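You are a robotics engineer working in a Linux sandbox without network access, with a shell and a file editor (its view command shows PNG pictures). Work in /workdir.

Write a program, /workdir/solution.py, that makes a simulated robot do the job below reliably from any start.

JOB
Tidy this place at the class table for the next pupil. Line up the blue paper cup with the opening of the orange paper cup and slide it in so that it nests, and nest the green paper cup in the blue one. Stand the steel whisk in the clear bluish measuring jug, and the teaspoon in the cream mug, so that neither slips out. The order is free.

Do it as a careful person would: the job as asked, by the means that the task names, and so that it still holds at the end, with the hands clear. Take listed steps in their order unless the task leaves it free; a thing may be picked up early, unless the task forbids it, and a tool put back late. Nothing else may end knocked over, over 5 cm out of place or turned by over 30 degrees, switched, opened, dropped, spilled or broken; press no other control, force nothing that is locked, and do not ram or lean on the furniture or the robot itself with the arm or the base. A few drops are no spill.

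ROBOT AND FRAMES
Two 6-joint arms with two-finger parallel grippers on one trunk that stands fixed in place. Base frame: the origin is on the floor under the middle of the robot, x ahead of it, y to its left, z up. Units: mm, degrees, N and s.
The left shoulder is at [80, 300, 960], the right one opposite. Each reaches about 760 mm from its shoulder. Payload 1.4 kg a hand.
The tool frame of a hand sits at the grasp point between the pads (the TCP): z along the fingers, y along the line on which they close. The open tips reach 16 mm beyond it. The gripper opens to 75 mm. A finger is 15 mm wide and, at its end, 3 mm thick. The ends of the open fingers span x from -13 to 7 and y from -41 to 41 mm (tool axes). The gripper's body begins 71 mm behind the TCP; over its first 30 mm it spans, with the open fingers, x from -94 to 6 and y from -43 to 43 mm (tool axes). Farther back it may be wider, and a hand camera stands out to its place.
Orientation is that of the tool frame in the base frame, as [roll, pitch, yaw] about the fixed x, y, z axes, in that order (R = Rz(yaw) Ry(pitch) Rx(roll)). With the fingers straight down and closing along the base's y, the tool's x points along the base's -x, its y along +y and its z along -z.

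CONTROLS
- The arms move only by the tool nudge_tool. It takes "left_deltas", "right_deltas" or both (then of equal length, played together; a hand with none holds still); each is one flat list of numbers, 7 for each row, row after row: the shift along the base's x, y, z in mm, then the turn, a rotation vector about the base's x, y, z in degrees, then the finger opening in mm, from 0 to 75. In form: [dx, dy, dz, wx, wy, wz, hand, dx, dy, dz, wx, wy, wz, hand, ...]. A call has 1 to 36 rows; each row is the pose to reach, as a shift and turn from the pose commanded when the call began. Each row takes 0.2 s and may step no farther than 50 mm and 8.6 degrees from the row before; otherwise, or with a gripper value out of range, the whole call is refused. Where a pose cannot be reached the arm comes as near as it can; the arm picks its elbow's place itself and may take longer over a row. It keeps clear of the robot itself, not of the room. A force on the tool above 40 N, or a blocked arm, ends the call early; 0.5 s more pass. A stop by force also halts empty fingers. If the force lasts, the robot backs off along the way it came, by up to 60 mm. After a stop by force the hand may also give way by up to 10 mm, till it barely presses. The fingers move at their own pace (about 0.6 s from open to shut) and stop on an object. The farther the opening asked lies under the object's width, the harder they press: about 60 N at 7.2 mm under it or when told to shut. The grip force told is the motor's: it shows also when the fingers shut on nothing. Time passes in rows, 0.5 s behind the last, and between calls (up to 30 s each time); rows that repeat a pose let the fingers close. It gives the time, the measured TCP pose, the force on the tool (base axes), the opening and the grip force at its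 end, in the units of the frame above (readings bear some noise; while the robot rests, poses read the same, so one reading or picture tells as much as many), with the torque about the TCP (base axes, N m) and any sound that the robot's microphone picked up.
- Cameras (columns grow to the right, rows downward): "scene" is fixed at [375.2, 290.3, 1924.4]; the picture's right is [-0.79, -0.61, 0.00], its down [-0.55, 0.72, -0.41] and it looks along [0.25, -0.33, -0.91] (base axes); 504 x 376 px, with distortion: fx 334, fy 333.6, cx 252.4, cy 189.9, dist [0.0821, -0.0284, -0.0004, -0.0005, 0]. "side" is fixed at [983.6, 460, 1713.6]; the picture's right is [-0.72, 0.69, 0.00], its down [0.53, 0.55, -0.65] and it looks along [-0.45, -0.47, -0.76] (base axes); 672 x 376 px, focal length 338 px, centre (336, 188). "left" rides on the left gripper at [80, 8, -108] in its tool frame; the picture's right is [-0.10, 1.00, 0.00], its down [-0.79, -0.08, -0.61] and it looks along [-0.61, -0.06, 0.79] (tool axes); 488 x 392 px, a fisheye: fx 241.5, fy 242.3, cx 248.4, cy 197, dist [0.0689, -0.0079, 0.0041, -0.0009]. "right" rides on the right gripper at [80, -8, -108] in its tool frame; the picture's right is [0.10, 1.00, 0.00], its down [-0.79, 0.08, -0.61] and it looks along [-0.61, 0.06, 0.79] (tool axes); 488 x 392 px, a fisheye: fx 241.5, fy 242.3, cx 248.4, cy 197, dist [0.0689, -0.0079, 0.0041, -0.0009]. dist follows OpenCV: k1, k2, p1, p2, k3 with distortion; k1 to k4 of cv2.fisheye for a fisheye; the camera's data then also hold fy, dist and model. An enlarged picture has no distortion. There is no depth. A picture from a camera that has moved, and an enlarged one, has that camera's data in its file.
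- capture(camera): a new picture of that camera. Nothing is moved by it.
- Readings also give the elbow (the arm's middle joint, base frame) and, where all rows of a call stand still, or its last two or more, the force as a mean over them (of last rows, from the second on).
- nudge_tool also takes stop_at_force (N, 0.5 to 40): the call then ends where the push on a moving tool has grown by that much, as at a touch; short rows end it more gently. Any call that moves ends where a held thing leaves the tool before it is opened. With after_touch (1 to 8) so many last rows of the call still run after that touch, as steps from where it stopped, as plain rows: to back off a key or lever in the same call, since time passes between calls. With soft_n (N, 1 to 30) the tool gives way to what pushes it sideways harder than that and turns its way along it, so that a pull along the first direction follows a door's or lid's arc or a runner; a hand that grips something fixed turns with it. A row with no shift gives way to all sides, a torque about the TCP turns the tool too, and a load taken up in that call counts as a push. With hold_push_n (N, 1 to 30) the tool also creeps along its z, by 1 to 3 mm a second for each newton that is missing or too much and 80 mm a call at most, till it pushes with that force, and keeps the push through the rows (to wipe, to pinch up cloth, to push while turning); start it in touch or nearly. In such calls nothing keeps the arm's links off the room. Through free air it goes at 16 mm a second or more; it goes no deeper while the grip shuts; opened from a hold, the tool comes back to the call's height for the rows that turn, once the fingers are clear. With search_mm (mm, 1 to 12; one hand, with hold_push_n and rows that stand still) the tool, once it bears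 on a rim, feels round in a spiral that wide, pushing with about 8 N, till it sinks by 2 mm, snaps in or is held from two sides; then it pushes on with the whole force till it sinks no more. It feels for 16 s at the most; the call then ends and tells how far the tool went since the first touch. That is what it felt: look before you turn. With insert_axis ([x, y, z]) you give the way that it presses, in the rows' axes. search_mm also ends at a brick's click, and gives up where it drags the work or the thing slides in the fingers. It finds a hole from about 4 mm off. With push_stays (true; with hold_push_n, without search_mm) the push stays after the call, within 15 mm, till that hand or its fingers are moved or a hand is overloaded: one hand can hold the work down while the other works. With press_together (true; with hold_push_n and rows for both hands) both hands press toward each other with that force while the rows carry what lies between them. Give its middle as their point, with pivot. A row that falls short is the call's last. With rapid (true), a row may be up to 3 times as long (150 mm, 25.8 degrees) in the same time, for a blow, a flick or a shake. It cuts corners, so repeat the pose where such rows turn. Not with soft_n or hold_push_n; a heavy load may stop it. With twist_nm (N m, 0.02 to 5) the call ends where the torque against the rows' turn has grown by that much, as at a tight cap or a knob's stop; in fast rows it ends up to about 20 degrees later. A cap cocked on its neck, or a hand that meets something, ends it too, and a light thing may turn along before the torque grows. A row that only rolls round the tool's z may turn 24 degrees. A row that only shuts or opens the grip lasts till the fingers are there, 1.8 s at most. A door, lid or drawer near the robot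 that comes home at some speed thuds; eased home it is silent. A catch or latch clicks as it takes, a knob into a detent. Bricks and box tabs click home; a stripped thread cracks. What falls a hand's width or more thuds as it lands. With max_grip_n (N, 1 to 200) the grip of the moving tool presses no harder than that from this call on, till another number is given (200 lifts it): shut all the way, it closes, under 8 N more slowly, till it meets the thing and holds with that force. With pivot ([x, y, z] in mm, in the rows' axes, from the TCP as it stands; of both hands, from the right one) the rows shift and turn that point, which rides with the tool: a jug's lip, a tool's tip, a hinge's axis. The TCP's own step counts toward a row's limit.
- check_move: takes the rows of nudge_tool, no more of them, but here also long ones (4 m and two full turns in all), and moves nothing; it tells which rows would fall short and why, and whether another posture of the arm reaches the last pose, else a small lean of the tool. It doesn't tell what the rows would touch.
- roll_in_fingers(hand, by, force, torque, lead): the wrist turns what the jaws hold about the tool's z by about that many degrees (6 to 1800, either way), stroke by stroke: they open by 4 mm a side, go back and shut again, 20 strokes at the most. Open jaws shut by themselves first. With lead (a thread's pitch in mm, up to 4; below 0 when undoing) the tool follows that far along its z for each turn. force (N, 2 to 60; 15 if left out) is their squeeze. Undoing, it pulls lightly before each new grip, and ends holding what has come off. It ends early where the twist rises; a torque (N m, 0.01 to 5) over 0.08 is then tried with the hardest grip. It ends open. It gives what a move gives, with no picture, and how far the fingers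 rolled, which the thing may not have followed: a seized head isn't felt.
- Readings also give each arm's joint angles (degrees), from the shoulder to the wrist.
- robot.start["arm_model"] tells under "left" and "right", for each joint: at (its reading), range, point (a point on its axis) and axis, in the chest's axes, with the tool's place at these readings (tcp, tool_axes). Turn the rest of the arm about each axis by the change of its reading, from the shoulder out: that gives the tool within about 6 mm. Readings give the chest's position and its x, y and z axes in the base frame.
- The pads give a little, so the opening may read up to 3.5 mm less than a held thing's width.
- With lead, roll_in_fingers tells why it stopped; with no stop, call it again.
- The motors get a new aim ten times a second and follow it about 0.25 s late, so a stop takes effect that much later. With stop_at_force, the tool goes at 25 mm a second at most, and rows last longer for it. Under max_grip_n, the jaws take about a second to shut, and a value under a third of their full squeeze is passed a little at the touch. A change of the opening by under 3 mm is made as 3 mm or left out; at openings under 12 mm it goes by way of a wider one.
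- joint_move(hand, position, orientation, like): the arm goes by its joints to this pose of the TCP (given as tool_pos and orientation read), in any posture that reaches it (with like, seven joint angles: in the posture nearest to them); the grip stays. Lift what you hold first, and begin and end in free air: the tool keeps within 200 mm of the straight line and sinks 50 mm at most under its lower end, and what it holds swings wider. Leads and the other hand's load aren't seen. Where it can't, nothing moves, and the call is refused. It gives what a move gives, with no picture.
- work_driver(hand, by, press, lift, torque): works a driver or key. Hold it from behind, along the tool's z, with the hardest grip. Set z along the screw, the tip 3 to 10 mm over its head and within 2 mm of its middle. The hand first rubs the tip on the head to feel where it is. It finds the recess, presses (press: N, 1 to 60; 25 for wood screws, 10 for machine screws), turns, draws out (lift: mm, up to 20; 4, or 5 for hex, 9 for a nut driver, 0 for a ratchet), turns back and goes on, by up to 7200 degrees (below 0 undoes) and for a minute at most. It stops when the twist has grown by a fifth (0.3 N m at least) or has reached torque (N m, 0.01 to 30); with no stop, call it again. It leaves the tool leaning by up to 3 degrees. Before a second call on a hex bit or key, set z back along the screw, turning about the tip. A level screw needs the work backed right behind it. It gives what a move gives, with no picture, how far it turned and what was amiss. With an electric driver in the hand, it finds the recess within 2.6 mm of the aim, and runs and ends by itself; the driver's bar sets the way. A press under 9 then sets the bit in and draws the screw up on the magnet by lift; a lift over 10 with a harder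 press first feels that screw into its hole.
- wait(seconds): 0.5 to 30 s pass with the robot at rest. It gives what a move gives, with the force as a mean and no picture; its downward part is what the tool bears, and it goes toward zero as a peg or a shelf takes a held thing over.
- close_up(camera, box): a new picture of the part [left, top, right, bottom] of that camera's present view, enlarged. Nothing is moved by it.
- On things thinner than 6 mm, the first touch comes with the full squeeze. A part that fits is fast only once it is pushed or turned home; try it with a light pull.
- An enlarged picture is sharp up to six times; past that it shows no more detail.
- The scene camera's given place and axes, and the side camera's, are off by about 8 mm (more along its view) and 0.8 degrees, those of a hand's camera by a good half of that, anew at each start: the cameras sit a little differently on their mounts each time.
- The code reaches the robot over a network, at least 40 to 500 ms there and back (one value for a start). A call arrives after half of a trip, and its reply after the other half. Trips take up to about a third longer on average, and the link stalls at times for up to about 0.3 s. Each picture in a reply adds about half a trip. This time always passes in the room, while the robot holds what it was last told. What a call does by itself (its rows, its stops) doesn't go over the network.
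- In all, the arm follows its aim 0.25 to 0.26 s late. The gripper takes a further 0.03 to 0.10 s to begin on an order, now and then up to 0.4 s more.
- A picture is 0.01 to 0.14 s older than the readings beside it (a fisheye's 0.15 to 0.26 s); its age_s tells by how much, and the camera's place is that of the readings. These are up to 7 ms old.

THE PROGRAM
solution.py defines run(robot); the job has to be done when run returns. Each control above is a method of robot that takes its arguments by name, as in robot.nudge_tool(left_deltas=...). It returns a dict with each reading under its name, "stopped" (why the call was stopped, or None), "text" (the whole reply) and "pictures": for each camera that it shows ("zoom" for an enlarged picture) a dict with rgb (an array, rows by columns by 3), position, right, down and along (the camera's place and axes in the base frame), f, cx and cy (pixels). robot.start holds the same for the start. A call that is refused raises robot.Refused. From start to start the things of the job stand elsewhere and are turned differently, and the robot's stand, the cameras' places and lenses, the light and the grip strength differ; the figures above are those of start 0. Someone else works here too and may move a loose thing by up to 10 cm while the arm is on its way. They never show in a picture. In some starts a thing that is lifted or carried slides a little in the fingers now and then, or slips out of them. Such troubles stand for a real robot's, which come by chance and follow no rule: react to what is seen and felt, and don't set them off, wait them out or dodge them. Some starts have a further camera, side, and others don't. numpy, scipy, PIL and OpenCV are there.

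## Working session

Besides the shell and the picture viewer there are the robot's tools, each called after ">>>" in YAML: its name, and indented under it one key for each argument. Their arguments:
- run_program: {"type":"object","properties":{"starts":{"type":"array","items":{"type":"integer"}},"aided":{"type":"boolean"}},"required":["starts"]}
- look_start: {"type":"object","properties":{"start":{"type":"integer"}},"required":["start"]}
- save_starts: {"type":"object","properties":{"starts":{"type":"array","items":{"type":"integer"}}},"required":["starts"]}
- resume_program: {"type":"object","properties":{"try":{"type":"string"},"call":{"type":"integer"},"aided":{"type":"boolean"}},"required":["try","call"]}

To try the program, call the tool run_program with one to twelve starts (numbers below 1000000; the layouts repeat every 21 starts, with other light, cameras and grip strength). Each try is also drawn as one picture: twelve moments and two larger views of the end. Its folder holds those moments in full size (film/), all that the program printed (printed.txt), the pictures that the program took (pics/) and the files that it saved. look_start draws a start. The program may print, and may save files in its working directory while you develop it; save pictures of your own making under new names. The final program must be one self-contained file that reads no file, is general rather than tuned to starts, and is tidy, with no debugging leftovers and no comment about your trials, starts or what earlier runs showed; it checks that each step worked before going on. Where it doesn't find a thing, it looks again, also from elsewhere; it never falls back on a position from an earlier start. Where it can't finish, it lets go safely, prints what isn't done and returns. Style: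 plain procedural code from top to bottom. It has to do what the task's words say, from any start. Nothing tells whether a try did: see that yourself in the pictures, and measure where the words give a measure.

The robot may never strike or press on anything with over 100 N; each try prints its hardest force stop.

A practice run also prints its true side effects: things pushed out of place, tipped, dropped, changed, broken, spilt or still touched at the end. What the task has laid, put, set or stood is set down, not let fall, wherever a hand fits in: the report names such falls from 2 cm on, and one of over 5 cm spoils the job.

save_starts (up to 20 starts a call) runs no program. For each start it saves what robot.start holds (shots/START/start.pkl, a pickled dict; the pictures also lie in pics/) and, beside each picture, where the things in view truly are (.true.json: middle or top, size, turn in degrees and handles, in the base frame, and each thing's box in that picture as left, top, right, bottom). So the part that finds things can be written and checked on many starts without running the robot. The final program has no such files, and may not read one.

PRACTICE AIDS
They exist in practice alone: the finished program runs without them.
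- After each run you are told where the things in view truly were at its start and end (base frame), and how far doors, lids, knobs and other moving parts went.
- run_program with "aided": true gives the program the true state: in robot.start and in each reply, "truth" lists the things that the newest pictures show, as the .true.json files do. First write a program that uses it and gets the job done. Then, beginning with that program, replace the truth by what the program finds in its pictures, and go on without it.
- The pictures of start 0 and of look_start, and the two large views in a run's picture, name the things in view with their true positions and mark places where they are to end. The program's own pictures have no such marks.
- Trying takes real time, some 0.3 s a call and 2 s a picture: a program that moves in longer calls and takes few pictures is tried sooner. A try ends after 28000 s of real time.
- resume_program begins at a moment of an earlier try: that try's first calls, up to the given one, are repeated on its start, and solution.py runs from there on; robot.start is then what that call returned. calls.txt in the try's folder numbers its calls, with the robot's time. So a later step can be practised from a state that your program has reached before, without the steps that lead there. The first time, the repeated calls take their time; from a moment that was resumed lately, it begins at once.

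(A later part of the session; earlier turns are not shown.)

```bash
cd /workdir; cat src/10_geom.py src/20_arm.py src/40_find.py
```

```text
"""Nest three paper cups, stand a whisk in a jug and a teaspoon in a mug.

The program first calibrates the arms against the overhead camera by matching hand
camera pictures to a map of the table. It then finds each thing by its shape, plans
reachable and collision-free moves, looks again just before each grasp and release,
and checks the result of every step. Lengths are in mm and angles in degrees.
"""
from itertools import permutations, product
from types import SimpleNamespace

import cv2
import numpy as np
from scipy.optimize import least_squares

UP = np.array([0.0, 0.0, 1.0])
HANDS = ("left", "right")
SIDE = {"left": 1, "right": -1}

# What goes into what, in the order of work.
STEPS = (("blue cup", "orange cup"), ("green cup", "blue cup"), ("teaspoon", "mug"), ("whisk", "jug"))
NAMES = ("blue cup", "orange cup", "green cup", "jug", "mug", "whisk", "teaspoon")

# The table top and the part of it that is searched (x from, x to, y from, y to).
TABLE = 851.0
AREA = (230, 960, -640, 640)


# ---------------------------------------------------------------- geometry

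def unit(v):
    return np.asarray(v, float) / max(np.linalg.norm(v), 1e-9)


def cross(a, b):
    return np.array([a[1] * b[2] - a[2] * b[1], a[2] * b[0] - a[0] * b[2], a[0] * b[1] - a[1] * b[0]])


def turn(vector):
    """Rotation matrix of a rotation vector."""
    return cv2.Rodrigues(np.radians(np.asarray(vector, float)))[0]


def turn_of(matrix):
    """Rotation vector of a rotation matrix."""
    return np.degrees(cv2.Rodrigues(matrix)[0].ravel())


def heading(azimuth):
    return np.array([np.cos(np.radians(azimuth)), np.sin(np.radians(azimuth)), 0.0])


def azimuth_of(v):
    return np.degrees(np.arctan2(v[1], v[0]))


def angle_between(a, b):
    return np.degrees(np.arccos(np.clip(unit(a) @ unit(b), -1, 1)))


def aim(azimuth, pitch, roll=0.0):
    """Tool axes with the fingers toward the azimuth, pitched down from level."""
    y = heading(azimuth + 90)
    z = turn(y * pitch) @ heading(azimuth)
    return np.column_stack([cross(y, z), y, z]) @ turn([0, 0, roll])


def blend(a, b, share):
    """The pose that lies the given share of the way from pose a to pose b."""
    return a[0] + (b[0] - a[0]) * share, turn(turn_of(b[1] @ a[1].T) * share) @ a[1]


def blur(image, sigma):
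    return cv2.GaussianBlur(image, (0, 0), sigma)


def disc(radius):
    return cv2.getStructuringElement(cv2.MORPH_ELLIPSE, (2 * radius + 1, 2 * radius + 1))


# ---------------------------------------------------------------- cameras

def picture_of(reply):
    return with_axes(next(iter(reply["pictures"].values())))


def with_axes(picture):
    u, _, vt = np.linalg.svd(np.column_stack([picture["right"], picture["down"], picture["along"]]))
    return dict(picture, position=np.asarray(picture["position"], float), axes=u @ vt)


def shifted(camera, error):
    """The camera turned by error[:3] and moved by error[3:]."""
    return dict(camera, axes=turn(error[:3]) @ camera["axes"], position=camera["position"] + error[3:])


def project(camera, points):
    """Pixels of points of the base frame."""
    local = (np.asarray(points, float) - camera["position"]) @ camera["axes"]
    x, y, z = local[..., 0], local[..., 1], local[..., 2]
    if camera.get("model") == "fisheye":
        r = np.maximum(np.hypot(x, y), 1e-9)
        angle = np.minimum(np.arctan2(r, z), 1.6)
        gain = angle * fisheye_gain(camera, angle) / r
        x, y = x * gain, y * gain
    else:
        x, y = x / np.maximum(z, 1), y / np.maximum(z, 1)
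        if camera.get("model") == "radial":
            x, y = distort(camera, x, y)
    return np.stack([camera["cx"] + camera["f"] * x, camera["cy"] + camera.get("fy", camera["f"]) * y], -1)


def fisheye_gain(camera, angle):
    k, a2 = camera["dist"], angle * angle
    return 1 + a2 * (k[0] + a2 * (k[1] + a2 * (k[2] + a2 * k[3])))


def distort(camera, x, y):
    k1, k2, p1, p2, k3 = camera["dist"]
    r2 = np.minimum(x * x + y * y, 2)
    gain = 1 + r2 * (k1 + r2 * (k2 + r2 * k3))
    return (x * gain + 2 * p1 * x * y + p2 * (r2 + 2 * x * x),
            y * gain + 2 * p2 * x * y + p1 * (r2 + 2 * y * y))


def sight_lines(camera, pixels):
    """Directions (base frame) through pixels of a fisheye or an undistorted picture."""
    x = (pixels[..., 0] - camera["cx"]) / camera["f"]
    y = (pixels[..., 1] - camera["cy"]) / camera.get("fy", camera["f"])
    z = np.ones_like(x)
    if camera.get("model") == "fisheye":
        r = angle = np.maximum(np.hypot(x, y), 1e-9)
        for _ in range(6):
            angle = r / fisheye_gain(camera, angle)
        z = r / np.tan(angle)
    lines = np.stack([x, y, z], -1)
    return lines / np.linalg.norm(lines, axis=-1, keepdims=True) @ camera["axes"].T


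def on_level(origin, lines, height):
    """Where sight lines meet the level plane at this height."""
    return origin + lines * ((height - origin[2]) / np.minimum(lines[..., 2:], -0.01))


def pixel_grid(camera):
    rows, columns = camera["rgb"].shape[:2]
    return np.stack(np.meshgrid(np.arange(columns), np.arange(rows)), -1).astype(float)


def level_grid(box, height, step=1.0):
    """Points of a level plane; rows run along x and columns along y."""
    x, y = np.meshgrid(np.arange(box[0], box[1], step), np.arange(box[2], box[3], step), indexing="ij")
    return np.stack([x, y, np.full_like(x, height)], -1)


def sample(camera, points, image):
    """Values of an image of this camera at a 2-d array of points, and which are in view."""
    pixels = project(camera, points).astype(np.float32)
    u, v = pixels[..., 0], pixels[..., 1]
    inside = (u >= 0) & (u <= image.shape[1] - 1) & (v >= 0) & (v <= image.shape[0] - 1)
    return cv2.remap(image, u, v, cv2.INTER_LINEAR, borderMode=cv2.BORDER_REPLICATE), inside


def paleness(rgb):
    """Near 1 for white and grey, near 0.3 for the orange mats, whatever the brightness."""
    rgb = rgb.astype(np.float32) + 8
    return (rgb[..., 1] + rgb[..., 2]) / (2 * rgb[..., 0])


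# ---------------------------------------------------------------- arm model

# Link lengths, the forearm's fixed bend and the TCP's place beside and beyond the wrist.
HIP, UPPER_ARM, FOREARM, WRIST, BEND = 20.0, 264.0, 252.3, 74.0, 13.77
TCP_ASIDE, TCP_BEYOND = 44.0, 166.3
JOINTS = [0, 1, 3, 4, 5, 6]
# How far each joint gives under gravity, in degrees per metre of lever.
SAG = np.array([0.0, 2.2, 2.0, 3.9, 10.6, 0.0])
# How far each joint trails its command through friction, in degrees.
FRICTION = np.array([0.22, 0.72, 0.48, 0.48, 0.37, 0.3])
# Expected size of an arm's errors: joint offsets, base turn and shift, camera turn and shift.
ARM_SPREAD = np.array([0.5, 0.8, 1.0, 4, 1.5, 2.5] + [0.4, 1.0, 0.3, 15, 5, 5] + [0.45] * 3 + [5] * 3)


def describe_arm(start, hand):
    model = start["arm_model"][hand]
    base = np.array(model["point"][0]) * [1, 1, 0] + start["chest position"]
    camera = with_axes(start["pictures"][hand])
    position, axes = read_pose(start, hand)
    limits = np.array(model["range"], float)[JOINTS]
    limits[2, 0] = BEND + 8
    return SimpleNamespace(
        hand=hand, side=SIDE[hand], base=base, limits=limits, error=np.zeros(18),
        lens=((camera["position"] - position) @ axes, axes.T @ camera["axes"]),
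        command=(position, axes), grip=75.0, tips=None, held=None)


def read_pose(reading, hand):
    roll, pitch, yaw = reading[hand + "_orientation"]
    axes = turn([0, 0, yaw]) @ turn([0, pitch, 0]) @ turn([roll, 0, 0])
    return np.array(reading[hand + "_tool_pos"], float), axes


def ideal_chain(arm, q):
    """Shoulder, elbow, wrist, wrist crossing and TCP, and the tool's axes, of a faultless arm."""
    out = heading(-arm.side * q[0])
    angles = np.radians([q[1], q[1] + q[2] - BEND, q[1] + q[2] + q[3], q[1] + q[2] + q[3] + 90])
    upper, fore, link, x0 = np.outer(np.sin(angles), out) + np.outer(np.cos(angles), UP)
    swing, roll = np.radians([arm.side * (q[4] - 90), -arm.side * q[5]])
    z = link * np.cos(swing) + cross(UP, out) * np.sin(swing)
    x = x0 * np.cos(roll) + cross(z, x0) * np.sin(roll)
    links = [arm.base + HIP * out, UPPER_ARM * upper, FOREARM * fore, WRIST * link, TCP_ASIDE * x + TCP_BEYOND * z]
    return np.cumsum(links, 0), np.column_stack([x, cross(z, x), z])


def ideal_joints(arm, position, axes):
    """Joint angles of a faultless arm for a pose; out of reach shows as a straight elbow."""
    x, z = axes[:, 0], axes[:, 2]
    centre = position - TCP_ASIDE * x - TCP_BEYOND * z - arm.base
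    azimuth = azimuth_of(centre)
    out = heading(azimuth)
    link = np.arctan2(z @ out, z[2]) % (2 * np.pi)
    swing = np.arcsin(np.clip(z @ cross(UP, out), -1, 1))
    reach, rise = centre @ out - HIP - WRIST * np.sin(link), centre[2] - WRIST * np.cos(link)
    cosine = (reach ** 2 + rise ** 2 - UPPER_ARM ** 2 - FOREARM ** 2) / (2 * UPPER_ARM * FOREARM)
    elbow = np.arccos(np.clip(cosine, -1, 1))
    shoulder = np.arctan2(reach, rise) - np.arctan2(FOREARM * np.sin(elbow), UPPER_ARM + FOREARM * np.cos(elbow))
    x0 = out * np.cos(link) - UP * np.sin(link)
    roll = np.arctan2(x @ cross(z, x0), x @ x0)
    shoulder, elbow, link, swing, roll = np.degrees([shoulder, elbow, link, swing, roll])
    return np.array([-arm.side * azimuth, shoulder, elbow + BEND, link - shoulder - elbow - BEND,
                     90 + arm.side * swing, -arm.side * roll])


def joint_slip(arm, q):
    """True joint angles less those that the motors read."""
    (shoulder, elbow, wrist, centre, _), axes = ideal_chain(arm, q)
    out, load = heading(-arm.side * q[0]), axes @ [54.0, 0, 70]
    swing_axis = arm.side * cross(unit(centre - wrist), cross(UP, out))
    levers = np.array([0, (centre - shoulder) @ out, (centre - elbow) @ out, (centre + load - wrist) @ out,
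                       cross(UP, load) @ swing_axis, 0]) / 1000
    return arm.error[:6] + SAG * levers


def chain(arm, q):
    """Like ideal_chain, for true joint angles on the arm's true base."""
    points, axes = ideal_chain(arm, q)
    tilt = turn(arm.error[6:9])
    return (points - arm.base) @ tilt.T + arm.base + arm.error[9:12], tilt @ axes


def pose_at(arm, q):
    points, axes = chain(arm, q)
    return points[-1], axes


def joints_for(arm, pose):
    """True joint angles for a true pose."""
    tilt = turn(arm.error[6:9])
    return ideal_joints(arm, (pose[0] - arm.base - arm.error[9:12]) @ tilt + arm.base, tilt.T @ pose[1])


def true_joints(arm, pose_read):
    q = ideal_joints(arm, *pose_read)
    return q + joint_slip(arm, q)


def pose_to_command(arm, q):
    points, axes = ideal_chain(arm, q - joint_slip(arm, q - arm.error[:6]))
    return points[-1], axes


def joint_room(arm, q):
    """Degrees left to the nearest joint limit."""
    q = q - arm.error[:6]
    return min((q - arm.limits[:, 0]).min(), (arm.limits[:, 1] - q).min())


def camera_on(arm, pose, picture):
    """The picture's camera as it truly sits on a hand at this pose."""
    return dict(picture, position=pose[0] + pose[1] @ (arm.lens[0] + arm.error[15:18]),
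                axes=pose[1] @ turn(arm.error[12:15]) @ arm.lens[1])


def true_camera(arm, picture):
    axes = picture["axes"] @ arm.lens[1].T
    q = true_joints(arm, (picture["position"] - axes @ arm.lens[0], axes))
    return camera_on(arm, pose_at(arm, q), picture)


# ---------------------------------------------------------------- moving

def joints_now(s, arm):
    return true_joints(arm, read_pose(s.reading, arm.hand))


def pose_now(s, arm):
    return pose_at(arm, joints_now(s, arm))


def send(s, arm, poses, **options):
    """Command these poses, one a row; gives the reason of a stop, if there was one."""
    for first in range(0, len(poses), 18):
        rows, (position, axes) = poses[first:first + 18], arm.command
        flat = [float(v) for p, r in rows for v in (*(p - position), *turn_of(r @ axes.T), arm.grip)]
        s.reading = s.robot.nudge_tool(**{arm.hand + "_deltas": flat}, **options)
        if s.reading["stopped"]:
            arm.command = read_pose(s.reading, arm.hand)
            return s.reading["stopped"]
        arm.command = rows[-1]
    return None


def follow(s, arm, postures, pace=40.0, urge=1.0):
    """Go through these postures by the joints, at about pace mm a row, leading each joint by its friction."""
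    fine = []
    for a, b in zip([joints_now(s, arm)] + postures, postures):
        lead = urge * FRICTION * np.tanh((b - a) / 0.25)
        lead[2] = max(lead[2], BEND + 4 - b[2] + arm.error[2])
        fine += [pose_to_command(arm, q + lead) for q in np.linspace(a, b, 2 + int(np.abs(b - a).max() / 0.4))[1:]]
    fine = [blend(arm.command, fine[0], share) for share in np.linspace(0, 1, 12)] + fine
    poses = [arm.command]
    for last, pose in zip(fine, fine[1:]):
        if (np.linalg.norm(pose[0] - poses[-1][0]) > pace
                or np.linalg.norm(turn_of(pose[1] @ poses[-1][1].T)) > min(pace / 4, 8)):
            poses.append(last)
        if np.linalg.norm(pose[0] - poses[-1][0]) > 48 or np.linalg.norm(turn_of(pose[1] @ poses[-1][1].T)) > 8.4:
            poses.append(blend(last, pose, 0.5))
    return send(s, arm, poses[1:] + [fine[-1]] * 2)


def miss(s, arm, q):
    """How far the hand is from where this posture would have it."""
    return np.linalg.norm(pose_at(arm, q)[0] - pose_now(s, arm)[0])


def reach(s, arm, q, pace, within):
    """Go to a posture, and urge the joints on where they have stuck short of it."""
    stopped = follow(s, arm, [q], pace)
    for urge in (1.2, 1.5):
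        if not stopped and miss(s, arm, q) > within:
            stopped = follow(s, arm, [q], pace, urge)
    return stopped


def set_grip(s, arm, opening, **options):
    arm.grip = float(opening)
    send(s, arm, [arm.command] * 3, **options)
    return s.reading[arm.hand + "_grip_width"]


def relax(s, arm, sink=0.0):
    """Command the hand to where it is, so that it neither presses nor springs when it lets go."""
    position, axes = read_pose(s.reading, arm.hand)
    send(s, arm, [blend(arm.command, (position - UP * sink, axes), share) for share in (0.25, 0.5, 0.75, 1)])


# ---------------------------------------------------------------- finding things

# Each thing as (height, radius) along its own z, from the end that is lowest when it stands.
PROFILES = {
    "cup": np.array([[0, 27.5], [80, 37], [82, 39], [101, 41]]),
    "mug": np.array([[0, 39.0], [95, 39.0]]),
    "jug": np.array([[0, 50.0], [145, 60.0]]),
    "whisk": np.array([[0, 1], [3, 9], [10, 16], [22, 23], [43, 26.5], [65, 24.5], [100, 16.5], [140, 7],
                       [161, 4], [162, 7], [169, 10], [274, 10], [275, 3], [287, 3.0]]),
    "teaspoon": np.array([[0, 1], [2, 5.5], [8, 10.5], [16, 13.3], [23, 14], [30, 13.3], [38, 10.5], [44, 5.5],
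                          [47, 2], [80, 2.7], [125, 4.3], [137, 4.2], [140, 1.5]])}
# Utensils: telling stretches of the outline (from, to, points), and the height of both ends as they lie.
PARTS = {"whisk": [(1, 24, 8), (35, 150, 14), (172, 272, 16)], "teaspoon": [(1, 13, 7), (32, 45, 7), (52, 137, 16)]}
ENDS = {"whisk": [(162, 6), (274, 8)], "teaspoon": [(139.5, 2.5)]}
LYING = {"whisk": (29.0, 9.0), "teaspoon": (12.0, 2.5)}
# Vessels: radii of the rim's edges, height of the inner floor, and how far the handle stands out.
RIMS = {"cup": (41.0,), "mug": (35.5, 39.0), "jug": (60.0,)}
BANDS = {"cup": (0, 13, 81.5), "mug": (0,), "jug": (0,)}
FLOOR = {"cup": 34.0, "mug": 10.0, "jug": 7.0}
HANDLE = {"mug": 77.0, "jug": 108.0}
CUPS = ("blue cup", "orange cup", "green cup")
# Shares of red, green and blue in the three cups' colours, in cream and in grey.
COLOURS = np.array([[0.16, 0.35, 0.49], [0.6, 0.26, 0.14], [0.34, 0.48, 0.18], [0.4, 0.34, 0.26], [0.33, 0.32, 0.35]])


def make_thing(kind, position, axes):
    return SimpleNamespace(kind=kind, profile=PROFILES[kind], length=PROFILES[kind][-1, 0],
                           position=np.array(position, float), axes=axes, inside=None, seen=False, handle=0.0)


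def make_post(position, radius, height):
    return SimpleNamespace(kind="post", profile=np.array([[0, radius], [height, radius]]), length=height,
                           position=position, axes=np.eye(3))


def lying(kind, x, y, azimuth):
    """A utensil on the table with its middle at x, y and its handle toward the azimuth."""
    length, (low, high) = PROFILES[kind][-1, 0], LYING[kind]
    axes = aim(azimuth, np.degrees(np.arcsin((low - high) / length)))
    return make_thing(kind, [x, y, TABLE + (low + high) / 2] - axes[:, 2] * length / 2, axes)


def along(thing, height):
    return thing.position + thing.axes[:, 2] * height


def middle_of(thing):
    return along(thing, thing.length / 2)


def apart(a, b):
    return np.hypot(*(a - b)[:2])


def radius_at(thing, height):
    return np.interp(height, *thing.profile.T)


def ring(radius, height, angles):
    return np.stack(np.broadcast_arrays(radius * np.cos(angles), radius * np.sin(angles), height), -1)


def outline(thing, eye):
    """Points of the edges that show from the eye, their directions, and the part each belongs to."""
    eye = (eye - thing.position) @ thing.axes
    facing, away = np.arctan2(eye[1], eye[0]), max(np.hypot(eye[0], eye[1]), 1)
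    curves = []
    for (low, high, count), side in product(PARTS.get(thing.kind, [(6, thing.length - 8, 14)]), (-1, 1)):
        height = np.linspace(low, high, count)
        radius = radius_at(thing, height)
        graze = (radius + np.gradient(radius, height) * (eye[2] - height)) / away
        if thing.kind in PARTS:
            curves.append(ring(radius, height, (facing if thing.kind == "whisk" else 0) + side * np.pi / 2))
        elif np.abs(graze).max() < 0.8:
            curves.append(ring(radius, height, facing + side * np.arccos(graze)))
    if thing.kind in PARTS:
        across = (facing if thing.kind == "whisk" else 0) + np.pi / 2
        curves += [ring(np.linspace(-half, half, 6), height, across) for height, half in ENDS[thing.kind]]
    else:
        curves += [ring(rim, thing.length, facing + quarter * np.pi / 2 + np.linspace(-0.72, 0.72, 12))
                   for rim, quarter in product(RIMS[thing.kind], range(4) if eye[2] > thing.length + 15 else [0])]
        if abs(graze[0]) < 0.6:
            curves += [ring(radius_at(thing, height), height, facing + np.linspace(-1.1, 1.1, 12))
                       for height in BANDS[thing.kind]]
    directions = np.concatenate([np.gradient(curve, axis=0) for curve in curves])
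    directions /= np.linalg.norm(directions, axis=1, keepdims=True)
    parts = np.concatenate([np.full(len(curve), i) for i, curve in enumerate(curves)])
    return np.concatenate(curves) @ thing.axes.T + thing.position, directions @ thing.axes.T, parts


def edge_field(rgb):
    """Edges as vectors of twice their direction's angle, about 1 long where an edge stands out."""
    down, right = np.gradient(blur(np.log(rgb.astype(np.float32) + 25), 0.9), axis=(0, 1))
    energy = (down * down + right * right).sum(-1)
    field = np.dstack([(down * down - right * right).sum(-1), -2 * (down * right).sum(-1)])
    return field / np.sqrt((energy + 1e-4) * (blur(energy, 4) + 2e-4))[..., None]


def doubled(steps):
    """Unit vectors of twice the angle of these steps in a picture."""
    u, v = steps[..., 0], steps[..., 1]
    return np.stack([u * u - v * v, 2 * u * v], -1) / (u * u + v * v + 1e-12)[..., None]


def edge_support(camera, field, points, directions):
    """How well the picture bears out edges at these points (a 2-d array)."""
    values, inside = sample(camera, points, field)
    steps = project(camera, points[:1] + directions) - project(camera, points[:1])
    return np.minimum((values * doubled(steps)).sum(-1), 1.5) * inside


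def in_sight(thing, camera, points):
    """Which of the thing's points are hidden neither by the robot nor by another cup or the mug."""
    lines = camera["position"] - points
    distance = np.linalg.norm(lines, axis=1, keepdims=True)
    lines, offsets = (lines / distance)[:, None], camera["robot"][:, :3] - points[:, None]
    ahead = np.clip((offsets * lines).sum(-1), 0, distance - 60)
    clear = (np.linalg.norm(offsets - ahead[..., None] * lines, axis=-1) > camera["robot"][:, 3] + 1).all(1)
    path = points[:, None] + lines * np.minimum(np.arange(0, 300, 4), distance)[..., None]
    for other in camera["things"].values():
        if other is not thing and other.seen and other.kind in ("cup", "mug"):
            x, y, z = np.moveaxis((path - other.position) @ other.axes, -1, 0)
            within, level = np.hypot(x, y) < radius_at(other, z), (z > 0) & (z < other.length)
            clear &= ~((within[:, 1:] != within[:, :-1]) & level[:, 1:]).any(1)
    return clear


def visible_outline(thing, camera):
    points, directions, parts = outline(thing, camera["position"])
    shown = in_sight(thing, camera, points) & sample(camera, points[None], camera["edges"])[1][0]
    return points[shown], directions[shown], parts[shown]


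def supports(thing, cameras):
    """How well the pictures bear out each visible part of the thing's outline: about 1 if it is there."""
    found = []
    for camera in cameras:
        points, directions, parts = visible_outline(thing, camera)
        if len(points):
            values = np.max([edge_support(dict(camera, cx=camera["cx"] + u, cy=camera["cy"] + v), camera["edges"],
                                          points[None], directions)[0]
                             for u, v in ((0, 0), (1, 1), (1, -1), (-1, 1), (-1, -1))], 0)
            found += [values[parts == i].mean() for i in np.unique(parts) if (parts == i).sum() >= 5]
    return np.array(found)


def likeness(thing, cameras):
    """The support that two thirds of the thing's visible parts reach; 0 if too few are visible."""
    values = supports(thing, cameras)
    return np.percentile(values, 33) if len(values) >= 3 else 0.0


def fit(thing, cameras, pivot, freedom):
    """Move the thing to where the pictures show it. Each row of freedom is a likely turn and shift."""
    chance, freedom = np.random.default_rng(0), np.asarray(freedom, float)
    mean, cover = np.zeros(len(freedom)), np.eye(len(freedom))
    position, axes = thing.position, thing.axes
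    for sigma in (4, 3, 2.5, 2, 1.5, 1, 1, 0.6, 0.6, 0.4):
        draws = np.vstack([mean, chance.multivariate_normal(mean, cover, 400)])
        steps = (draws - mean) @ freedom
        scores = -0.5 * (draws ** 2).sum(1)
        for camera in cameras:
            points, directions, _ = visible_outline(thing, camera)
            if len(points):
                levers = points - pivot - mean @ freedom[:, 3:]
                moved = points + steps[:, None, 3:] + np.cross(np.radians(steps[:, None, :3]), levers)
                scores += edge_support(camera, blur(camera["edges"], sigma), moved, directions).sum(1) * max(sigma, 1) / 2
        best = draws[np.argsort(-scores)[:25]]
        mean, cover = best.mean(0), np.cov(best.T) * 1.5 + np.eye(len(mean)) * 2e-4
        rotation, shift = turn((mean @ freedom)[:3]), (mean @ freedom)[3:]
        thing.position, thing.axes = pivot + shift + rotation @ (position - pivot), rotation @ axes


def fit_on_table(thing, cameras, spread=3.0):
    slides = [[0, 0, 0, spread, 0, 0], [0, 0, 0, 0, spread, 0]]
    fit(thing, cameras, middle_of(thing), slides + [[0, 0, spread, 0, 0, 0]] * (thing.kind in PARTS))


def search(s, cameras, shapes, height, count):
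    """Slide shapes that lie about the origin over a top view; gives the best (score, x, y, shape's number)."""
    step, border = 1.5, 104
    rgb, covered = mosaic(cameras, level_grid(AREA, height, step / 2))
    field = edge_field(rgb) * cv2.erode(covered.astype(np.uint8), disc(4))[..., None]
    strength = np.linalg.norm(field, axis=-1) + 1e-6
    ways = doubled(ring(1, 0, np.arange(16) * np.pi / 16)).astype(np.float32)
    layers = [blur((np.maximum(field @ way / strength, 0) ** 4 - 0.19) * strength * 1.25, 1.0) for way in ways]
    layers.append(cv2.morphologyEx((~mat_pixels(rgb)).astype(np.uint8), cv2.MORPH_OPEN, disc(2)))
    layers = [np.pad(cv2.dilate(layer, disc(1))[::2, ::2], border) for layer in layers]
    rows, columns = np.array(layers[0].shape) - 2 * border

    def mean_at(points, numbers):
        cells = np.round(points[:, :2] / step).astype(int) + border
        return sum(layers[n][r:r + rows, c:c + columns] for n, (r, c) in zip(numbers, cells)) / len(cells)

    best, which = np.zeros((rows, columns), np.float32), np.zeros((rows, columns), int)
    for number, shape in enumerate(shapes):
        points, directions, parts = outline(shape, np.array([0, 0, 3000.0]))
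        chosen = (doubled(directions[:, 1::-1]) @ ways.T).argmax(1)
        logs = [np.log(np.maximum(mean_at(points[parts == p], chosen[parts == p]), 0.1)) for p in np.unique(parts)]
        total = np.exp(np.mean(logs, 0))
        if shape.kind in PARTS:
            stations = np.linspace(170, 270, 12) if shape.kind == "whisk" else np.linspace(8, 132, 12)
            total *= mean_at(np.array([along(shape, h) for h in stations]), [-1] * 12)
        which[total > best] = number
        best = np.maximum(best, total)
    best *= s.table.top[(np.arange(rows) * step).astype(int)][:, (np.arange(columns) * step).astype(int)]
    found = []
    for _ in range(count):
        row, column = np.unravel_index(best.argmax(), best.shape)
        found.append((best[row, column], AREA[0] + row * step, AREA[2] + column * step, which[row, column]))
        cv2.circle(best, (int(column), int(row)), 20, 0, -1)
    return found


def candidates(s, cameras, kind, rise, count=6):
    """The likeliest places of a kind of thing on the table, best first, as (score, thing)."""
    if kind in PARTS:
        turns = np.arange(0, 360, 2 if kind == "whisk" else 3)
        found = search(s, cameras, [lying(kind, 0, 0, a) for a in turns], TABLE + np.mean(LYING[kind]), count)
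        return [(score, lying(kind, x, y, turns[i])) for score, x, y, i in found]
    shape = make_thing(kind, np.zeros(3), np.eye(3))
    found = search(s, cameras, [shape], TABLE + rise + shape.length, count)
    return [(score, make_thing(kind, [x, y, TABLE + rise], np.eye(3))) for score, x, y, _ in found]


def colour_votes(thing, cameras):
    """The shares of a vessel's wall that look blue, orange, green and cream."""
    seen = [np.zeros((0, 3))]
    for camera in cameras:
        eye = (camera["position"] - thing.position) @ thing.axes
        height, angle = np.meshgrid(np.linspace(25, 72, 8), np.arctan2(eye[1], eye[0]) + np.linspace(-0.6, 0.6, 8))
        rgb, inside = sample(camera, ring(radius_at(thing, height), height, angle) @ thing.axes.T + thing.position, camera["rgb"])
        seen.append(rgb[inside & (rgb.max(-1) > 35)] + 8.0)
    rgb = np.concatenate(seen)
    nearest = np.linalg.norm((rgb / rgb.sum(1, keepdims=True))[:, None] - COLOURS, axis=-1).argmin(1)
    return np.bincount(nearest, minlength=len(COLOURS))[:4] / max(len(rgb), 1)


def find_handle(thing, cameras):
    """The azimuth at which a handle hides the mat in most of the pictures."""
    reach = np.linspace(HANDLE[thing.kind] - 22, HANDLE[thing.kind] - 5, 6)
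    heights = thing.length - np.array([14, 14, 16, 19, 24, 34])
    angles = np.radians(np.arange(0, 360, 4))[:, None]
    points, open_mat = ring(reach, heights, angles) + thing.position, 0
    for camera in cameras:
        mat, inside = sample(camera, points, mat_pixels(camera["rgb"]).astype(np.float32))
        open_mat += (mat * inside).sum(1) * (1 if camera.get("model") == "fisheye" else 3)
    return 4.0 * (open_mat + np.roll(open_mat, 1) + np.roll(open_mat, -1)).argmin()


def find_clutter(s, cameras):
    """Posts that stand for the big things on the mats that are no part of the job."""
    step, height = 2, 75
    rgb, covered = mosaic(cameras, level_grid(AREA, TABLE + 50, step))
    mats = cv2.morphologyEx(mat_pixels(rgb) * s.table.top[::step, ::step], cv2.MORPH_OPEN, disc(5))
    within = cv2.fillConvexPoly(np.zeros_like(mats), cv2.convexHull(cv2.findNonZero(mats)), 1)
    blobs = cv2.morphologyEx(within * (covered & ~mat_pixels(rgb)), cv2.MORPH_OPEN, disc(24))
    circles = [cv2.minEnclosingCircle(edge) for edge in cv2.findContours(blobs, cv2.RETR_EXTERNAL, cv2.CHAIN_APPROX_NONE)[0]]
    posts = [make_post(np.array([AREA[0] + row * step, AREA[2] + column * step, TABLE]), radius * step + 5, height)
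             for (column, row), radius in circles if radius * step < 120]
    return [post for post in posts if all(apart(post.position, middle_of(thing)) > 80 for thing in s.things.values())]
```

```bash
cd /workdir; cat src/50_plan.py src/devwrap.py; ls runs/017_start1 runs/017_start5 | head -120
```

```text
# ---------------------------------------------------------------- planning

# The hand behind the fingers as balls (x, y, z, radius) in tool axes: body, barrel, camera stalk.
HAND_BALLS = np.array(
    [[x, y, -86, 20] for x in (-78, -44, -10) for y in (-30, 0, 30)]
    + [[-44, 0, z, 38] for z in (-120, -145, -170, -195)] + [[-90, 0, -166, 40]]
    + [[x, 0, -124, 13] for x in range(0, 80, 15)] + [[85, 0, -122, 28]], float)
# One finger as balls (x, distance beyond the pad, z, radius); its back edge slopes at 45 degrees.
FINGER_BALLS = np.array([[x, r, z, r] for z, r in ((14, 2), (8, 2.5), (0, 3.5), (-9, 4.5), (-20, 6), (-34, 9), (-54, 13))
                         for x in np.linspace(7 - r, z - 22 + r, 6)])
TRUNK_FRONT = 150.0
GRIP_HEIGHT = {"whisk": 215.0, "teaspoon": 95.0}
OPENING = {"cup": 40.0, "whisk": 44.0, "teaspoon": 26.0}


def compose(a, b):
    return a[0] + a[1] @ b[0], a[1] @ b[1]


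def inverse(pose):
    return -pose[1].T @ pose[0], pose[1].T


def pose_of(thing):
    return thing.position, thing.axes


def raised(pose, shift):
    return pose[0] + shift, pose[1]


def turn_onto(a, b):
    """The shortest turn that takes direction a to direction b."""
    return turn(unit(cross(a, b)) * angle_between(a, b))


def obstacles(s, *left_out):
    """The known things, with posts that stand for their handles."""
    found = [thing for thing in s.things.values() if not any(thing is other for other in left_out)]
    for thing in [thing for thing in found if thing.kind in HANDLE]:
        reach = (HANDLE[thing.kind] + thing.profile[-1, 1]) / 2
        found.append(make_post(thing.position + reach * heading(thing.handle), HANDLE[thing.kind] - reach, thing.length - 6))
    return found + s.clutter


def gaps(thing, balls):
    """How far the balls are from the thing; vessels are hollow."""
    local = (balls[:, :3] - thing.position) @ thing.axes
    height = local[:, 2]
    aside = np.hypot(local[:, 0], local[:, 1]) - radius_at(thing, height)
    if thing.kind in RIMS:
        aside = np.abs(aside + 2) - 2
    beyond = np.maximum(-height, height - thing.length)
    return np.hypot(np.maximum(aside, 0), np.maximum(beyond, 0)) - balls[:, 3]


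def thing_balls(thing):
    if thing.kind in RIMS:
        heights = np.repeat(np.linspace(0, thing.length, 5), 10)
        return np.c_[ring(radius_at(thing, heights), heights, np.arange(50) * np.pi / 5), np.zeros(50)]
    heights = np.linspace(radius_at(thing, 20), thing.length - 3, 24)
    return np.c_[np.zeros((24, 2)), heights, radius_at(thing, heights)]


def placed(balls, pose):
    return np.c_[balls[:, :3] @ pose[1].T + pose[0], balls[:, 3]]


def robot_balls(arm, q, opening):
    """The arm from the elbow on, and apart from it the fingers."""
    (_, elbow, wrist, _, position), axes = chain(arm, q)
    links = np.c_[np.linspace(elbow, wrist, 6), np.full(6, 50)]
    finger = FINGER_BALLS + [0, opening / 2, 0, 0]
    return (np.vstack([links, placed(HAND_BALLS, (position, axes))]),
            placed(np.vstack([finger, finger * [1, -1, 1, 1]]), (position, axes)))


def least_gap(things, balls, table=True):
    over = (balls[:, 2] - balls[:, 3]).min() - TABLE if table else np.inf
    return min([over] + [gaps(thing, balls).min() for thing in things])


def clearance(arm, q, things):
    """The least gap of the arm and its load from the table and the things, and of the load from the trunk."""
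    balls = np.vstack(robot_balls(arm, q, arm.grip))
    if not arm.held:
        return least_gap(things, balls)
    load = placed(thing_balls(arm.held.thing), compose(pose_at(arm, q), arm.held.pose))
    return min(least_gap(things, np.vstack([balls, load])), (load[:, 0] - load[:, 3]).min() - TRUNK_FRONT)


def postures_for(arm, poses):
    """The postures for these poses and a penalty for nearing joint limits, or None."""
    postures, room = [], np.inf
    for pose in poses:
        postures.append(joints_for(arm, pose))
        room = min(room, joint_room(arm, postures[-1]))
        if room < 3:
            return None, None
    return postures, max(12 - room, 0) / 5


def crowding(gap):
    return max(15 - gap, 0) / 5 if gap > 0 else np.inf


def rim_grasps(cup):
    """Pinches of the rim at the cup's side, as (cost, poses: to look, near, to grasp)."""
    for azimuth, pitch, side in product(range(0, 360, 10), (12, 16, 20, 25, 30, 38, 46, 55), (-1, 1)):
        lean, slope = turn(heading(azimuth) * -6 * side), np.radians(pitch)
        axes = lean @ aim(azimuth, pitch)
        depth = max(21 * np.sin(2 * slope), 13)
        ahead = depth / np.tan(2 * slope)
        corner = UP * cup.length + heading(azimuth + 90 * side) * 36 + lean @ (heading(azimuth) * ahead - UP * depth)
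        grasp = corner - axes @ [7, 0, 16], axes
        poses = [raised(grasp, UP * 55 - heading(azimuth) * 45), raised(grasp, UP * 28), grasp]
        yield abs(pitch - 38) / 12, [compose(pose_of(cup), pose) for pose in poses]


def handle_grasps(thing):
    """Grips across a lying utensil's handle with the fingertips at the table, as (cost, poses) like rim_grasps."""
    toward_head, fine = azimuth_of(-thing.axes[:, 2]), thing.kind == "teaspoon"
    for tilt, roll, flip in product(range(-40, 41, 8), (0, 5, -5) if fine else (0, 10, -10), (0, 180)):
        axes = turn(heading(toward_head) * roll) @ aim(toward_head + 180, 90 + tilt, flip)
        target = along(thing, GRIP_HEIGHT[thing.kind])
        tips = np.array([[x, y * OPENING[thing.kind] / 2, 16] for x in (-6, 6) for y in (-1.1, 1.1)]) @ axes.T
        grasp = target - axes[:, 2] * (target[2] + tips[:, 2].min() - TABLE - (2 if fine else 3)) / axes[2, 2], axes
        yield abs(tilt) / 24 + bool(roll), [raised(grasp, -axes[:, 2] * back) for back in (75, 28, 0)]


def grasp_plan(arm, thing, poses, others):
    """The postures to look, come near, grasp and lift, with a cost for tight spots; or None."""
    postures, strain = postures_for(arm, poses + [raised(poses[-1], UP * 28)])
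    if not postures:
        return None
    body, fingers = (np.vstack(balls) for balls in zip(*[robot_balls(arm, q, OPENING[thing.kind]) for q in postures]))
    gap = min(least_gap(others + [thing], body), least_gap(others, fingers, table=thing.kind == "cup"))
    return SimpleNamespace(cost=strain + crowding(gap), arm=arm, poses=poses, postures=postures) if gap > 0 else None


def grasps(s, thing, others):
    """The plans of all grasps of a thing that an arm can make, best first."""
    found = []
    for (cost, poses), arm in product(rim_grasps(thing) if thing.kind == "cup" else handle_grasps(thing), s.arms.values()):
        plan = grasp_plan(arm, thing, poses, others)
        if plan:
            plan.cost += cost
            found.append(plan)
    return sorted(found, key=lambda plan: plan.cost)


def leaning(toward, lean):
    return turn(heading(toward + 90) * lean)


def entries(arm, thing, vessel):
    """Ways into a vessel, as (cost, the thing's poses from above it to where it is let go), best first."""
    floor, above = along(vessel, FLOOR[vessel.kind]), along(vessel, vessel.length + 18)
    if thing.kind == "cup":
        back = azimuth_of(arm.base - vessel.position)
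        return [(lean / 4, [(place, leaning(back, lean * share) @ vessel.axes)
                            for place, share in zip(np.linspace(above + UP * lean / 2, floor + UP * 11, 4), (1, 0.7, 0.2, 0))])
                for lean in (0, 6, 12, 18)]
    aside, rest, care = (20, 26, 0.1) if thing.kind == "whisk" else (13, 24, 0.02)
    leans = list(product((rest, rest * 2 / 3, rest / 3), range(0, 360, 45))) + [(0, 0)]
    ways = [((rest - lean) * care + (height - 4) / 10,
             [(place, leaning(toward, lean))
              for place in np.linspace(above, floor + UP * height - heading(toward) * aside * lean / rest, 4)])
            for (lean, toward), height in product(leans, (4, 12))]
    return sorted(ways, key=lambda way: way[0])


def placing(s, arm, held, vessel, near=None):
    """The best way of this arm to bring a held thing into a vessel, as (cost, postures), or None."""
    thing, best, limit = held.thing, None, np.inf
    everything, outside = obstacles(s, thing), obstacles(s, thing, *stack(s, vessel))
    for (cost, way), spin in product(entries(arm, thing, vessel), range(0, 360, 10)):
        if cost >= limit:
            break
        poses = [(place, axes @ turn(UP * spin)) for place, axes in way]
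        postures, strain = postures_for(arm, [compose(pose, inverse(held.pose)) for pose in poses])
        if postures and cost + strain < limit:
            body, fingers = (np.vstack(balls) for balls in zip(*[robot_balls(arm, q, 24) for q in postures]))
            load = np.vstack([placed(thing_balls(thing), pose) for pose in poses])
            gap = min(least_gap(everything, body), least_gap(outside, np.vstack([fingers, load]), table=False) + 5,
                      np.inf if thing.kind == "cup" else least_gap([vessel], fingers) + 5)
            cost += strain + crowding(gap) + abs(postures[-1][4] - 90) / 100
            cost += 0 if near is None else np.abs(postures[0] - near).max() / 60
            if cost < limit:
                limit, best = cost, (cost, postures)
    return best


def stack(s, thing):
    """The things that are nested with this one, from the outermost to the innermost."""
    while thing.inside:
        thing = thing.inside
    group = []
    while thing:
        group.append(thing)
        thing = next((other for other in s.things.values() if other.inside is thing), None)
    return group


def holding(thing, tool):
    return SimpleNamespace(thing=thing, pose=compose(inverse(tool), pose_of(thing)))


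def choose_grasp(s, thing, vessel, lies_as, known, limit=9.0):
    """The grasp that serves best to bring a thing that lies as given into a vessel, or None."""
    best = None
    for plan in grasps(s, lies_as, obstacles(s, thing)):
        if plan.cost >= limit:
            break
        held = SimpleNamespace(thing=thing, pose=holding(lies_as, plan.poses[-1]).pose)
        key = (plan.arm.hand, *np.round(held.pose[1][:, 2] * 12))
        if key not in known:
            known[key] = (placing(s, plan.arm, held, vessel) or [np.inf])[0]
        if plan.cost + known[key] < limit:
            best = plan
            limit = best.cost = plan.cost + known[key]
    return best


def resting_places(s, thing):
    """The thing as it could be put down on a free spot near the robot, as (effort, thing), easiest first."""
    others, middle, found = obstacles(s, thing), middle_of(thing), []
    for ahead, y, spin in product((30, 90, 150), range(-300, 301, 60), range(0, 360, 30)):
        x = s.table.front + ahead
        there = lying(thing.kind, x, y, spin) if thing.kind in PARTS else make_thing("cup", [x, y, TABLE], turn(UP * spin))
        balls = placed(thing_balls(there), pose_of(there))
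        if least_gap(others, balls, table=False) > 25 and balls[:, 0].min() > s.table.front - 30:
            effort = np.hypot(x - middle[0], y - middle[1]) / 300 + np.linalg.norm(turn_of(there.axes @ thing.axes.T)) / 300
            found.append((effort, there))
    return sorted(found, key=lambda place: place[0])


def choose_shift(s, thing, vessel, known, limit):
    """A grasp, and a plan to put the thing down elsewhere, after which it can be grasped better; or None."""
    others, best = obstacles(s, thing), None
    firsts = grasps(s, thing, others)
    for effort, there in resting_places(s, thing):
        least = min([cost for cost in known.values() if cost < np.inf], default=0)
        change, legs = compose(pose_of(there), inverse(pose_of(thing))), []
        for first in firsts:
            if legs and first.cost >= min(legs)[0] or effort + first.cost + least >= limit:
                break
            second = grasp_plan(first.arm, there, [compose(change, pose) for pose in first.poses], others)
            if second:
                legs.append((first.cost + second.cost, len(legs), first, second))
        if legs:
            cost, _, first, second = min(legs)
            after = choose_grasp(s, thing, vessel, there, known, min(limit - effort - cost, 9))
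            if after:
                best, limit = (first, second), effort + cost + after.cost - 0.3
    return best


def passable(arm, a, b, things, margin):
    """Whether the way between two postures is clear; the margin may shrink toward a tight end."""
    ends = [(pose_at(arm, q)[0], clearance(arm, q, things) - 2) for q in (a, b)]
    for q in np.linspace(a, b, 2 + int(np.abs(b - a).max() / 1.5))[1:-1]:
        position = pose_at(arm, q)[0]
        if clearance(arm, q, things) < min([margin] + [gap + 0.2 * np.linalg.norm(position - end) for end, gap in ends]):
            return False
    return True


def lifted(arm, q, things, margin):
    """Postures above and behind this one to which the way is clear."""
    position, axes = pose_at(arm, q)
    out = unit((position - arm.base) * [1, 1, 0])
    found = [q]
    for rise, back in product((40, 90, 150, 220, 300), (0, 60, 140)):
        tipped = (joints_for(arm, (position + UP * rise - out * back, turn(cross(out, UP) * tip) @ axes)) for tip in range(0, 80, 6))
        higher = next((other for other in tipped if joint_room(arm, other) > 5), None)
        if higher is not None and clearance(arm, higher, things) > margin and passable(arm, q, higher, things, margin):
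            found.append(higher)
    return found


def route(arm, start, goal, things):
    """Postures that lead from start to goal past the things, or None."""
    for margin in (35, 18, 6):
        if passable(arm, start, goal, things, margin):
            return [goal]
        pairs = product(lifted(arm, start, things, margin), lifted(arm, goal, things, margin))
        for a, b in sorted(pairs, key=lambda pair: np.linalg.norm(np.diff([start, *pair, goal], axis=0), axis=1).sum()):
            if passable(arm, a, b, things, margin):
                return [a] * (a is not start) + [b] * (b is not goal) + [goal]
    return None


# ---- development wrapper
import pickle as _pk, time as _time, traceback as _tb
np.set_printoptions(suppress=True, linewidth=200, precision=1)
CALLS = []
def _wrap(robot):
    w = SimpleNamespace(start=robot.start, Refused=robot.Refused)
    CALLS.append(('start', {}, robot.start))
    def make(name):
        def f(**kw):
            r = getattr(robot, name)(**kw); CALLS.append((name, kw, r)); return r
        return f
    for name in ('nudge_tool', 'capture', 'close_up', 'wait', 'check_move', 'joint_move'):
        setattr(w, name, make(name))
    return w
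def keep(s, name='state.pkl'):
    r = s.robot; s.robot = None; _pk.dump(s, open(name, 'wb')); s.robot = r
    log('kept', name, 'after call', len(CALLS) - 1)
def restore(robot, name):
    s = _pk.load(open(name, 'rb')); s.robot = robot
    s.reading = robot.wait(seconds=0.5)
    for h, arm in s.arms.items():
        if not hasattr(arm, 'command'):
            C = _pk.load(open(name.rsplit('/', 1)[0] + '/calls.pkl', 'rb')); cmd = read_pose(C[0][2], h)
            for n, kw, r in C:
                d = kw.get(h + '_deltas')
                if d: cmd = (cmd[0] + d[-7:-4], turn(d[-4:-1]) @ cmd[1])
            arm.command = cmd
    if not hasattr(s, 'glimpses'):
        s.glimpses = [(v.arm, v.picture) for v in s.views]; s.clutter = []
        s.things = {name: make_thing(name.split()[-1], np.zeros(3), np.eye(3)) for name in NAMES}; map_table(s)
    return s
_run = run
def run(robot):
    try:
        _run(_wrap(robot))
    except Exception:
        _tb.print_exc()
    finally:
        _pk.dump(CALLS, open('calls.pkl', 'wb'))
SHOWN = [0]
def draw(cam, things, colour=(0, 255, 0)):
    im = np.ascontiguousarray(cam['rgb'][..., ::-1]).copy()
    for th in things:
        for pts, c in ((outline(th, cam['position'])[0], (255, 0, 255)), (visible_outline(th, cam)[0], colour)):
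            for u, v in project(cam, pts):
                if 0 <= u < im.shape[1] - 2 and 0 <= v < im.shape[0] - 2: im[int(round(v)), int(round(u))] = c
    return im
def true_of(thing):
    for name, kw, r in CALLS[:-9:-1]:
        c = [t for t in r.get('truth') or [] if t['name'].split()[-1] == thing.kind]
        mid = middle_of(thing) - heading(thing.handle) * -{'mug': 19, 'jug': 15}.get(thing.kind, 0)
        if c:
            t = min(c, key=lambda t: np.linalg.norm(t['centre'] - mid))
            return f"T{np.round(np.array(t['centre']) - mid).astype(int)} z{t['centre'][2]:.0f} t{t['tilt']}/{angle_between(thing.axes[:, 2], UP):.0f}"
    return ''
LOG = open('log.txt', 'w')
def log(*a): print(*a, file=LOG, flush=True)
def show(s, tag, thing, cameras, before):
    mid = thing.length / 2
    if len(cameras) <= 2:
        SHOWN[0] += 1
        ims = [draw(c, [thing]) for c in cameras]; h = max(i.shape[0] for i in ims)
        cv2.imwrite(f'look{SHOWN[0]:02d}_{tag}.jpg', np.hstack([np.pad(i, ((0, h - i.shape[0]), (0, 0), (0, 0))) for i in ims]), [1, 93])
    log(f' [{SHOWN[0]}]' if len(cameras) <= 2 else '    ~', f'c{len(CALLS) - 1}', tag, thing.kind, 'mv', along(thing, mid) - before[0] - before[1][:, 2] * mid, f'{angle_between(thing.axes[:, 2], before[1][:, 2]):.1f}d L{likeness(thing, cameras):.2f}',
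          *([supports(thing, [c]) for c in cameras] if len(cameras) <= 2 else []), true_of(thing))
def survey_report(s, above):
    log(f'SURVEY c{len(CALLS) - 1}', 'unseen', [n for n, t in s.things.items() if not t.seen], 'clutter', [(p.position[:2], round(p.profile[0, 1])) for p in s.clutter])
def status(s, arm, q, stopped):
    (p, r), (p1, r1) = pose_at(arm, q), pose_now(s, arm); h = arm.hand
    log(f'   c{len(CALLS) - 1} t{s.reading["time_s"]:.0f} err', p1 - p, f'{np.linalg.norm(turn_of(r @ r1.T)):.1f}', 'F', np.array(s.reading[h + '_ft_force']), 'w', s.reading[h + '_grip_width'], s.reading[h + '_gripper_force'], stopped or '')
runs/017_start1:
calls.pkl
calls.txt
film
film.png
log.txt
look01_located.jpg
look02_located.jpg
look03_held.jpg
look04_held.jpg
look05_located.jpg
look06_held.jpg
look07_located.jpg
look08_inside.jpg
look09_located.jpg
look10_located.jpg
look11_held.jpg
look12_held.jpg
look13_located.jpg
look14_held.jpg
look15_located.jpg
look16_inside.jpg
look17_located.jpg
look18_located.jpg
look19_located.jpg
look20_located.jpg
look21_held.jpg
look22_located.jpg
look23_located.jpg
look24_held.jpg
look25_held.jpg
look26_located.jpg
look27_held.jpg
look28_located.jpg
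look29_inside.jpg
look30_located.jpg
look31_located.jpg
look32_located.jpg
look33_located.jpg
look34_located.jpg
look35_located.jpg
look36_located.jpg
look37_located.jpg
look38_located.jpg
look39_located.jpg
look40_located.jpg
pics
printed.txt
solution.py
state2.pkl

runs/017_start5:
calls.pkl
calls.txt
film
film.png
log.txt
look01_located.jpg
look02_located.jpg
look03_held.jpg
look04_held.jpg
look05_located.jpg
look06_held.jpg
look07_located.jpg
look08_located.jpg
look09_located.jpg
look10_held.jpg
look11_held.jpg
look12_located.jpg
look13_held.jpg
look14_located.jpg
look15_located.jpg
look16_located.jpg
look17_held.jpg
look18_held.jpg
look19_located.jpg
look20_held.jpg
look21_located.jpg
look22_located.jpg
look23_located.jpg
look24_held.jpg
look25_held.jpg
look26_located.jpg
look27_held.jpg
look28_located.jpg
look29_located.jpg
look30_located.jpg
look31_held.jpg
look32_held.jpg
look33_located.jpg
look34_held.jpg
look35_located.jpg
look36_inside.jpg
look37_located.jpg
look38_located.jpg
look39_held.jpg
look40_held.jpg
look41_located.jpg
look42_heldX.jpg
look43_located.jpg
look44_inside.jpg
look45_located.jpg
look46_located.jpg
look47_held.jpg
look48_held.jpg
look49_located.jpg
look50_held.jpg
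look51_located.jpg
look52_located.jpg
look53_located.jpg
look54_located.jpg
look55_held.jpg
look56_held.jpg
look57_located.jpg
look58_held.jpg
look59_located.jpg
look60_inside.jpg
look61_located.jpg
look62_located.jpg
look63_held.jpg
```

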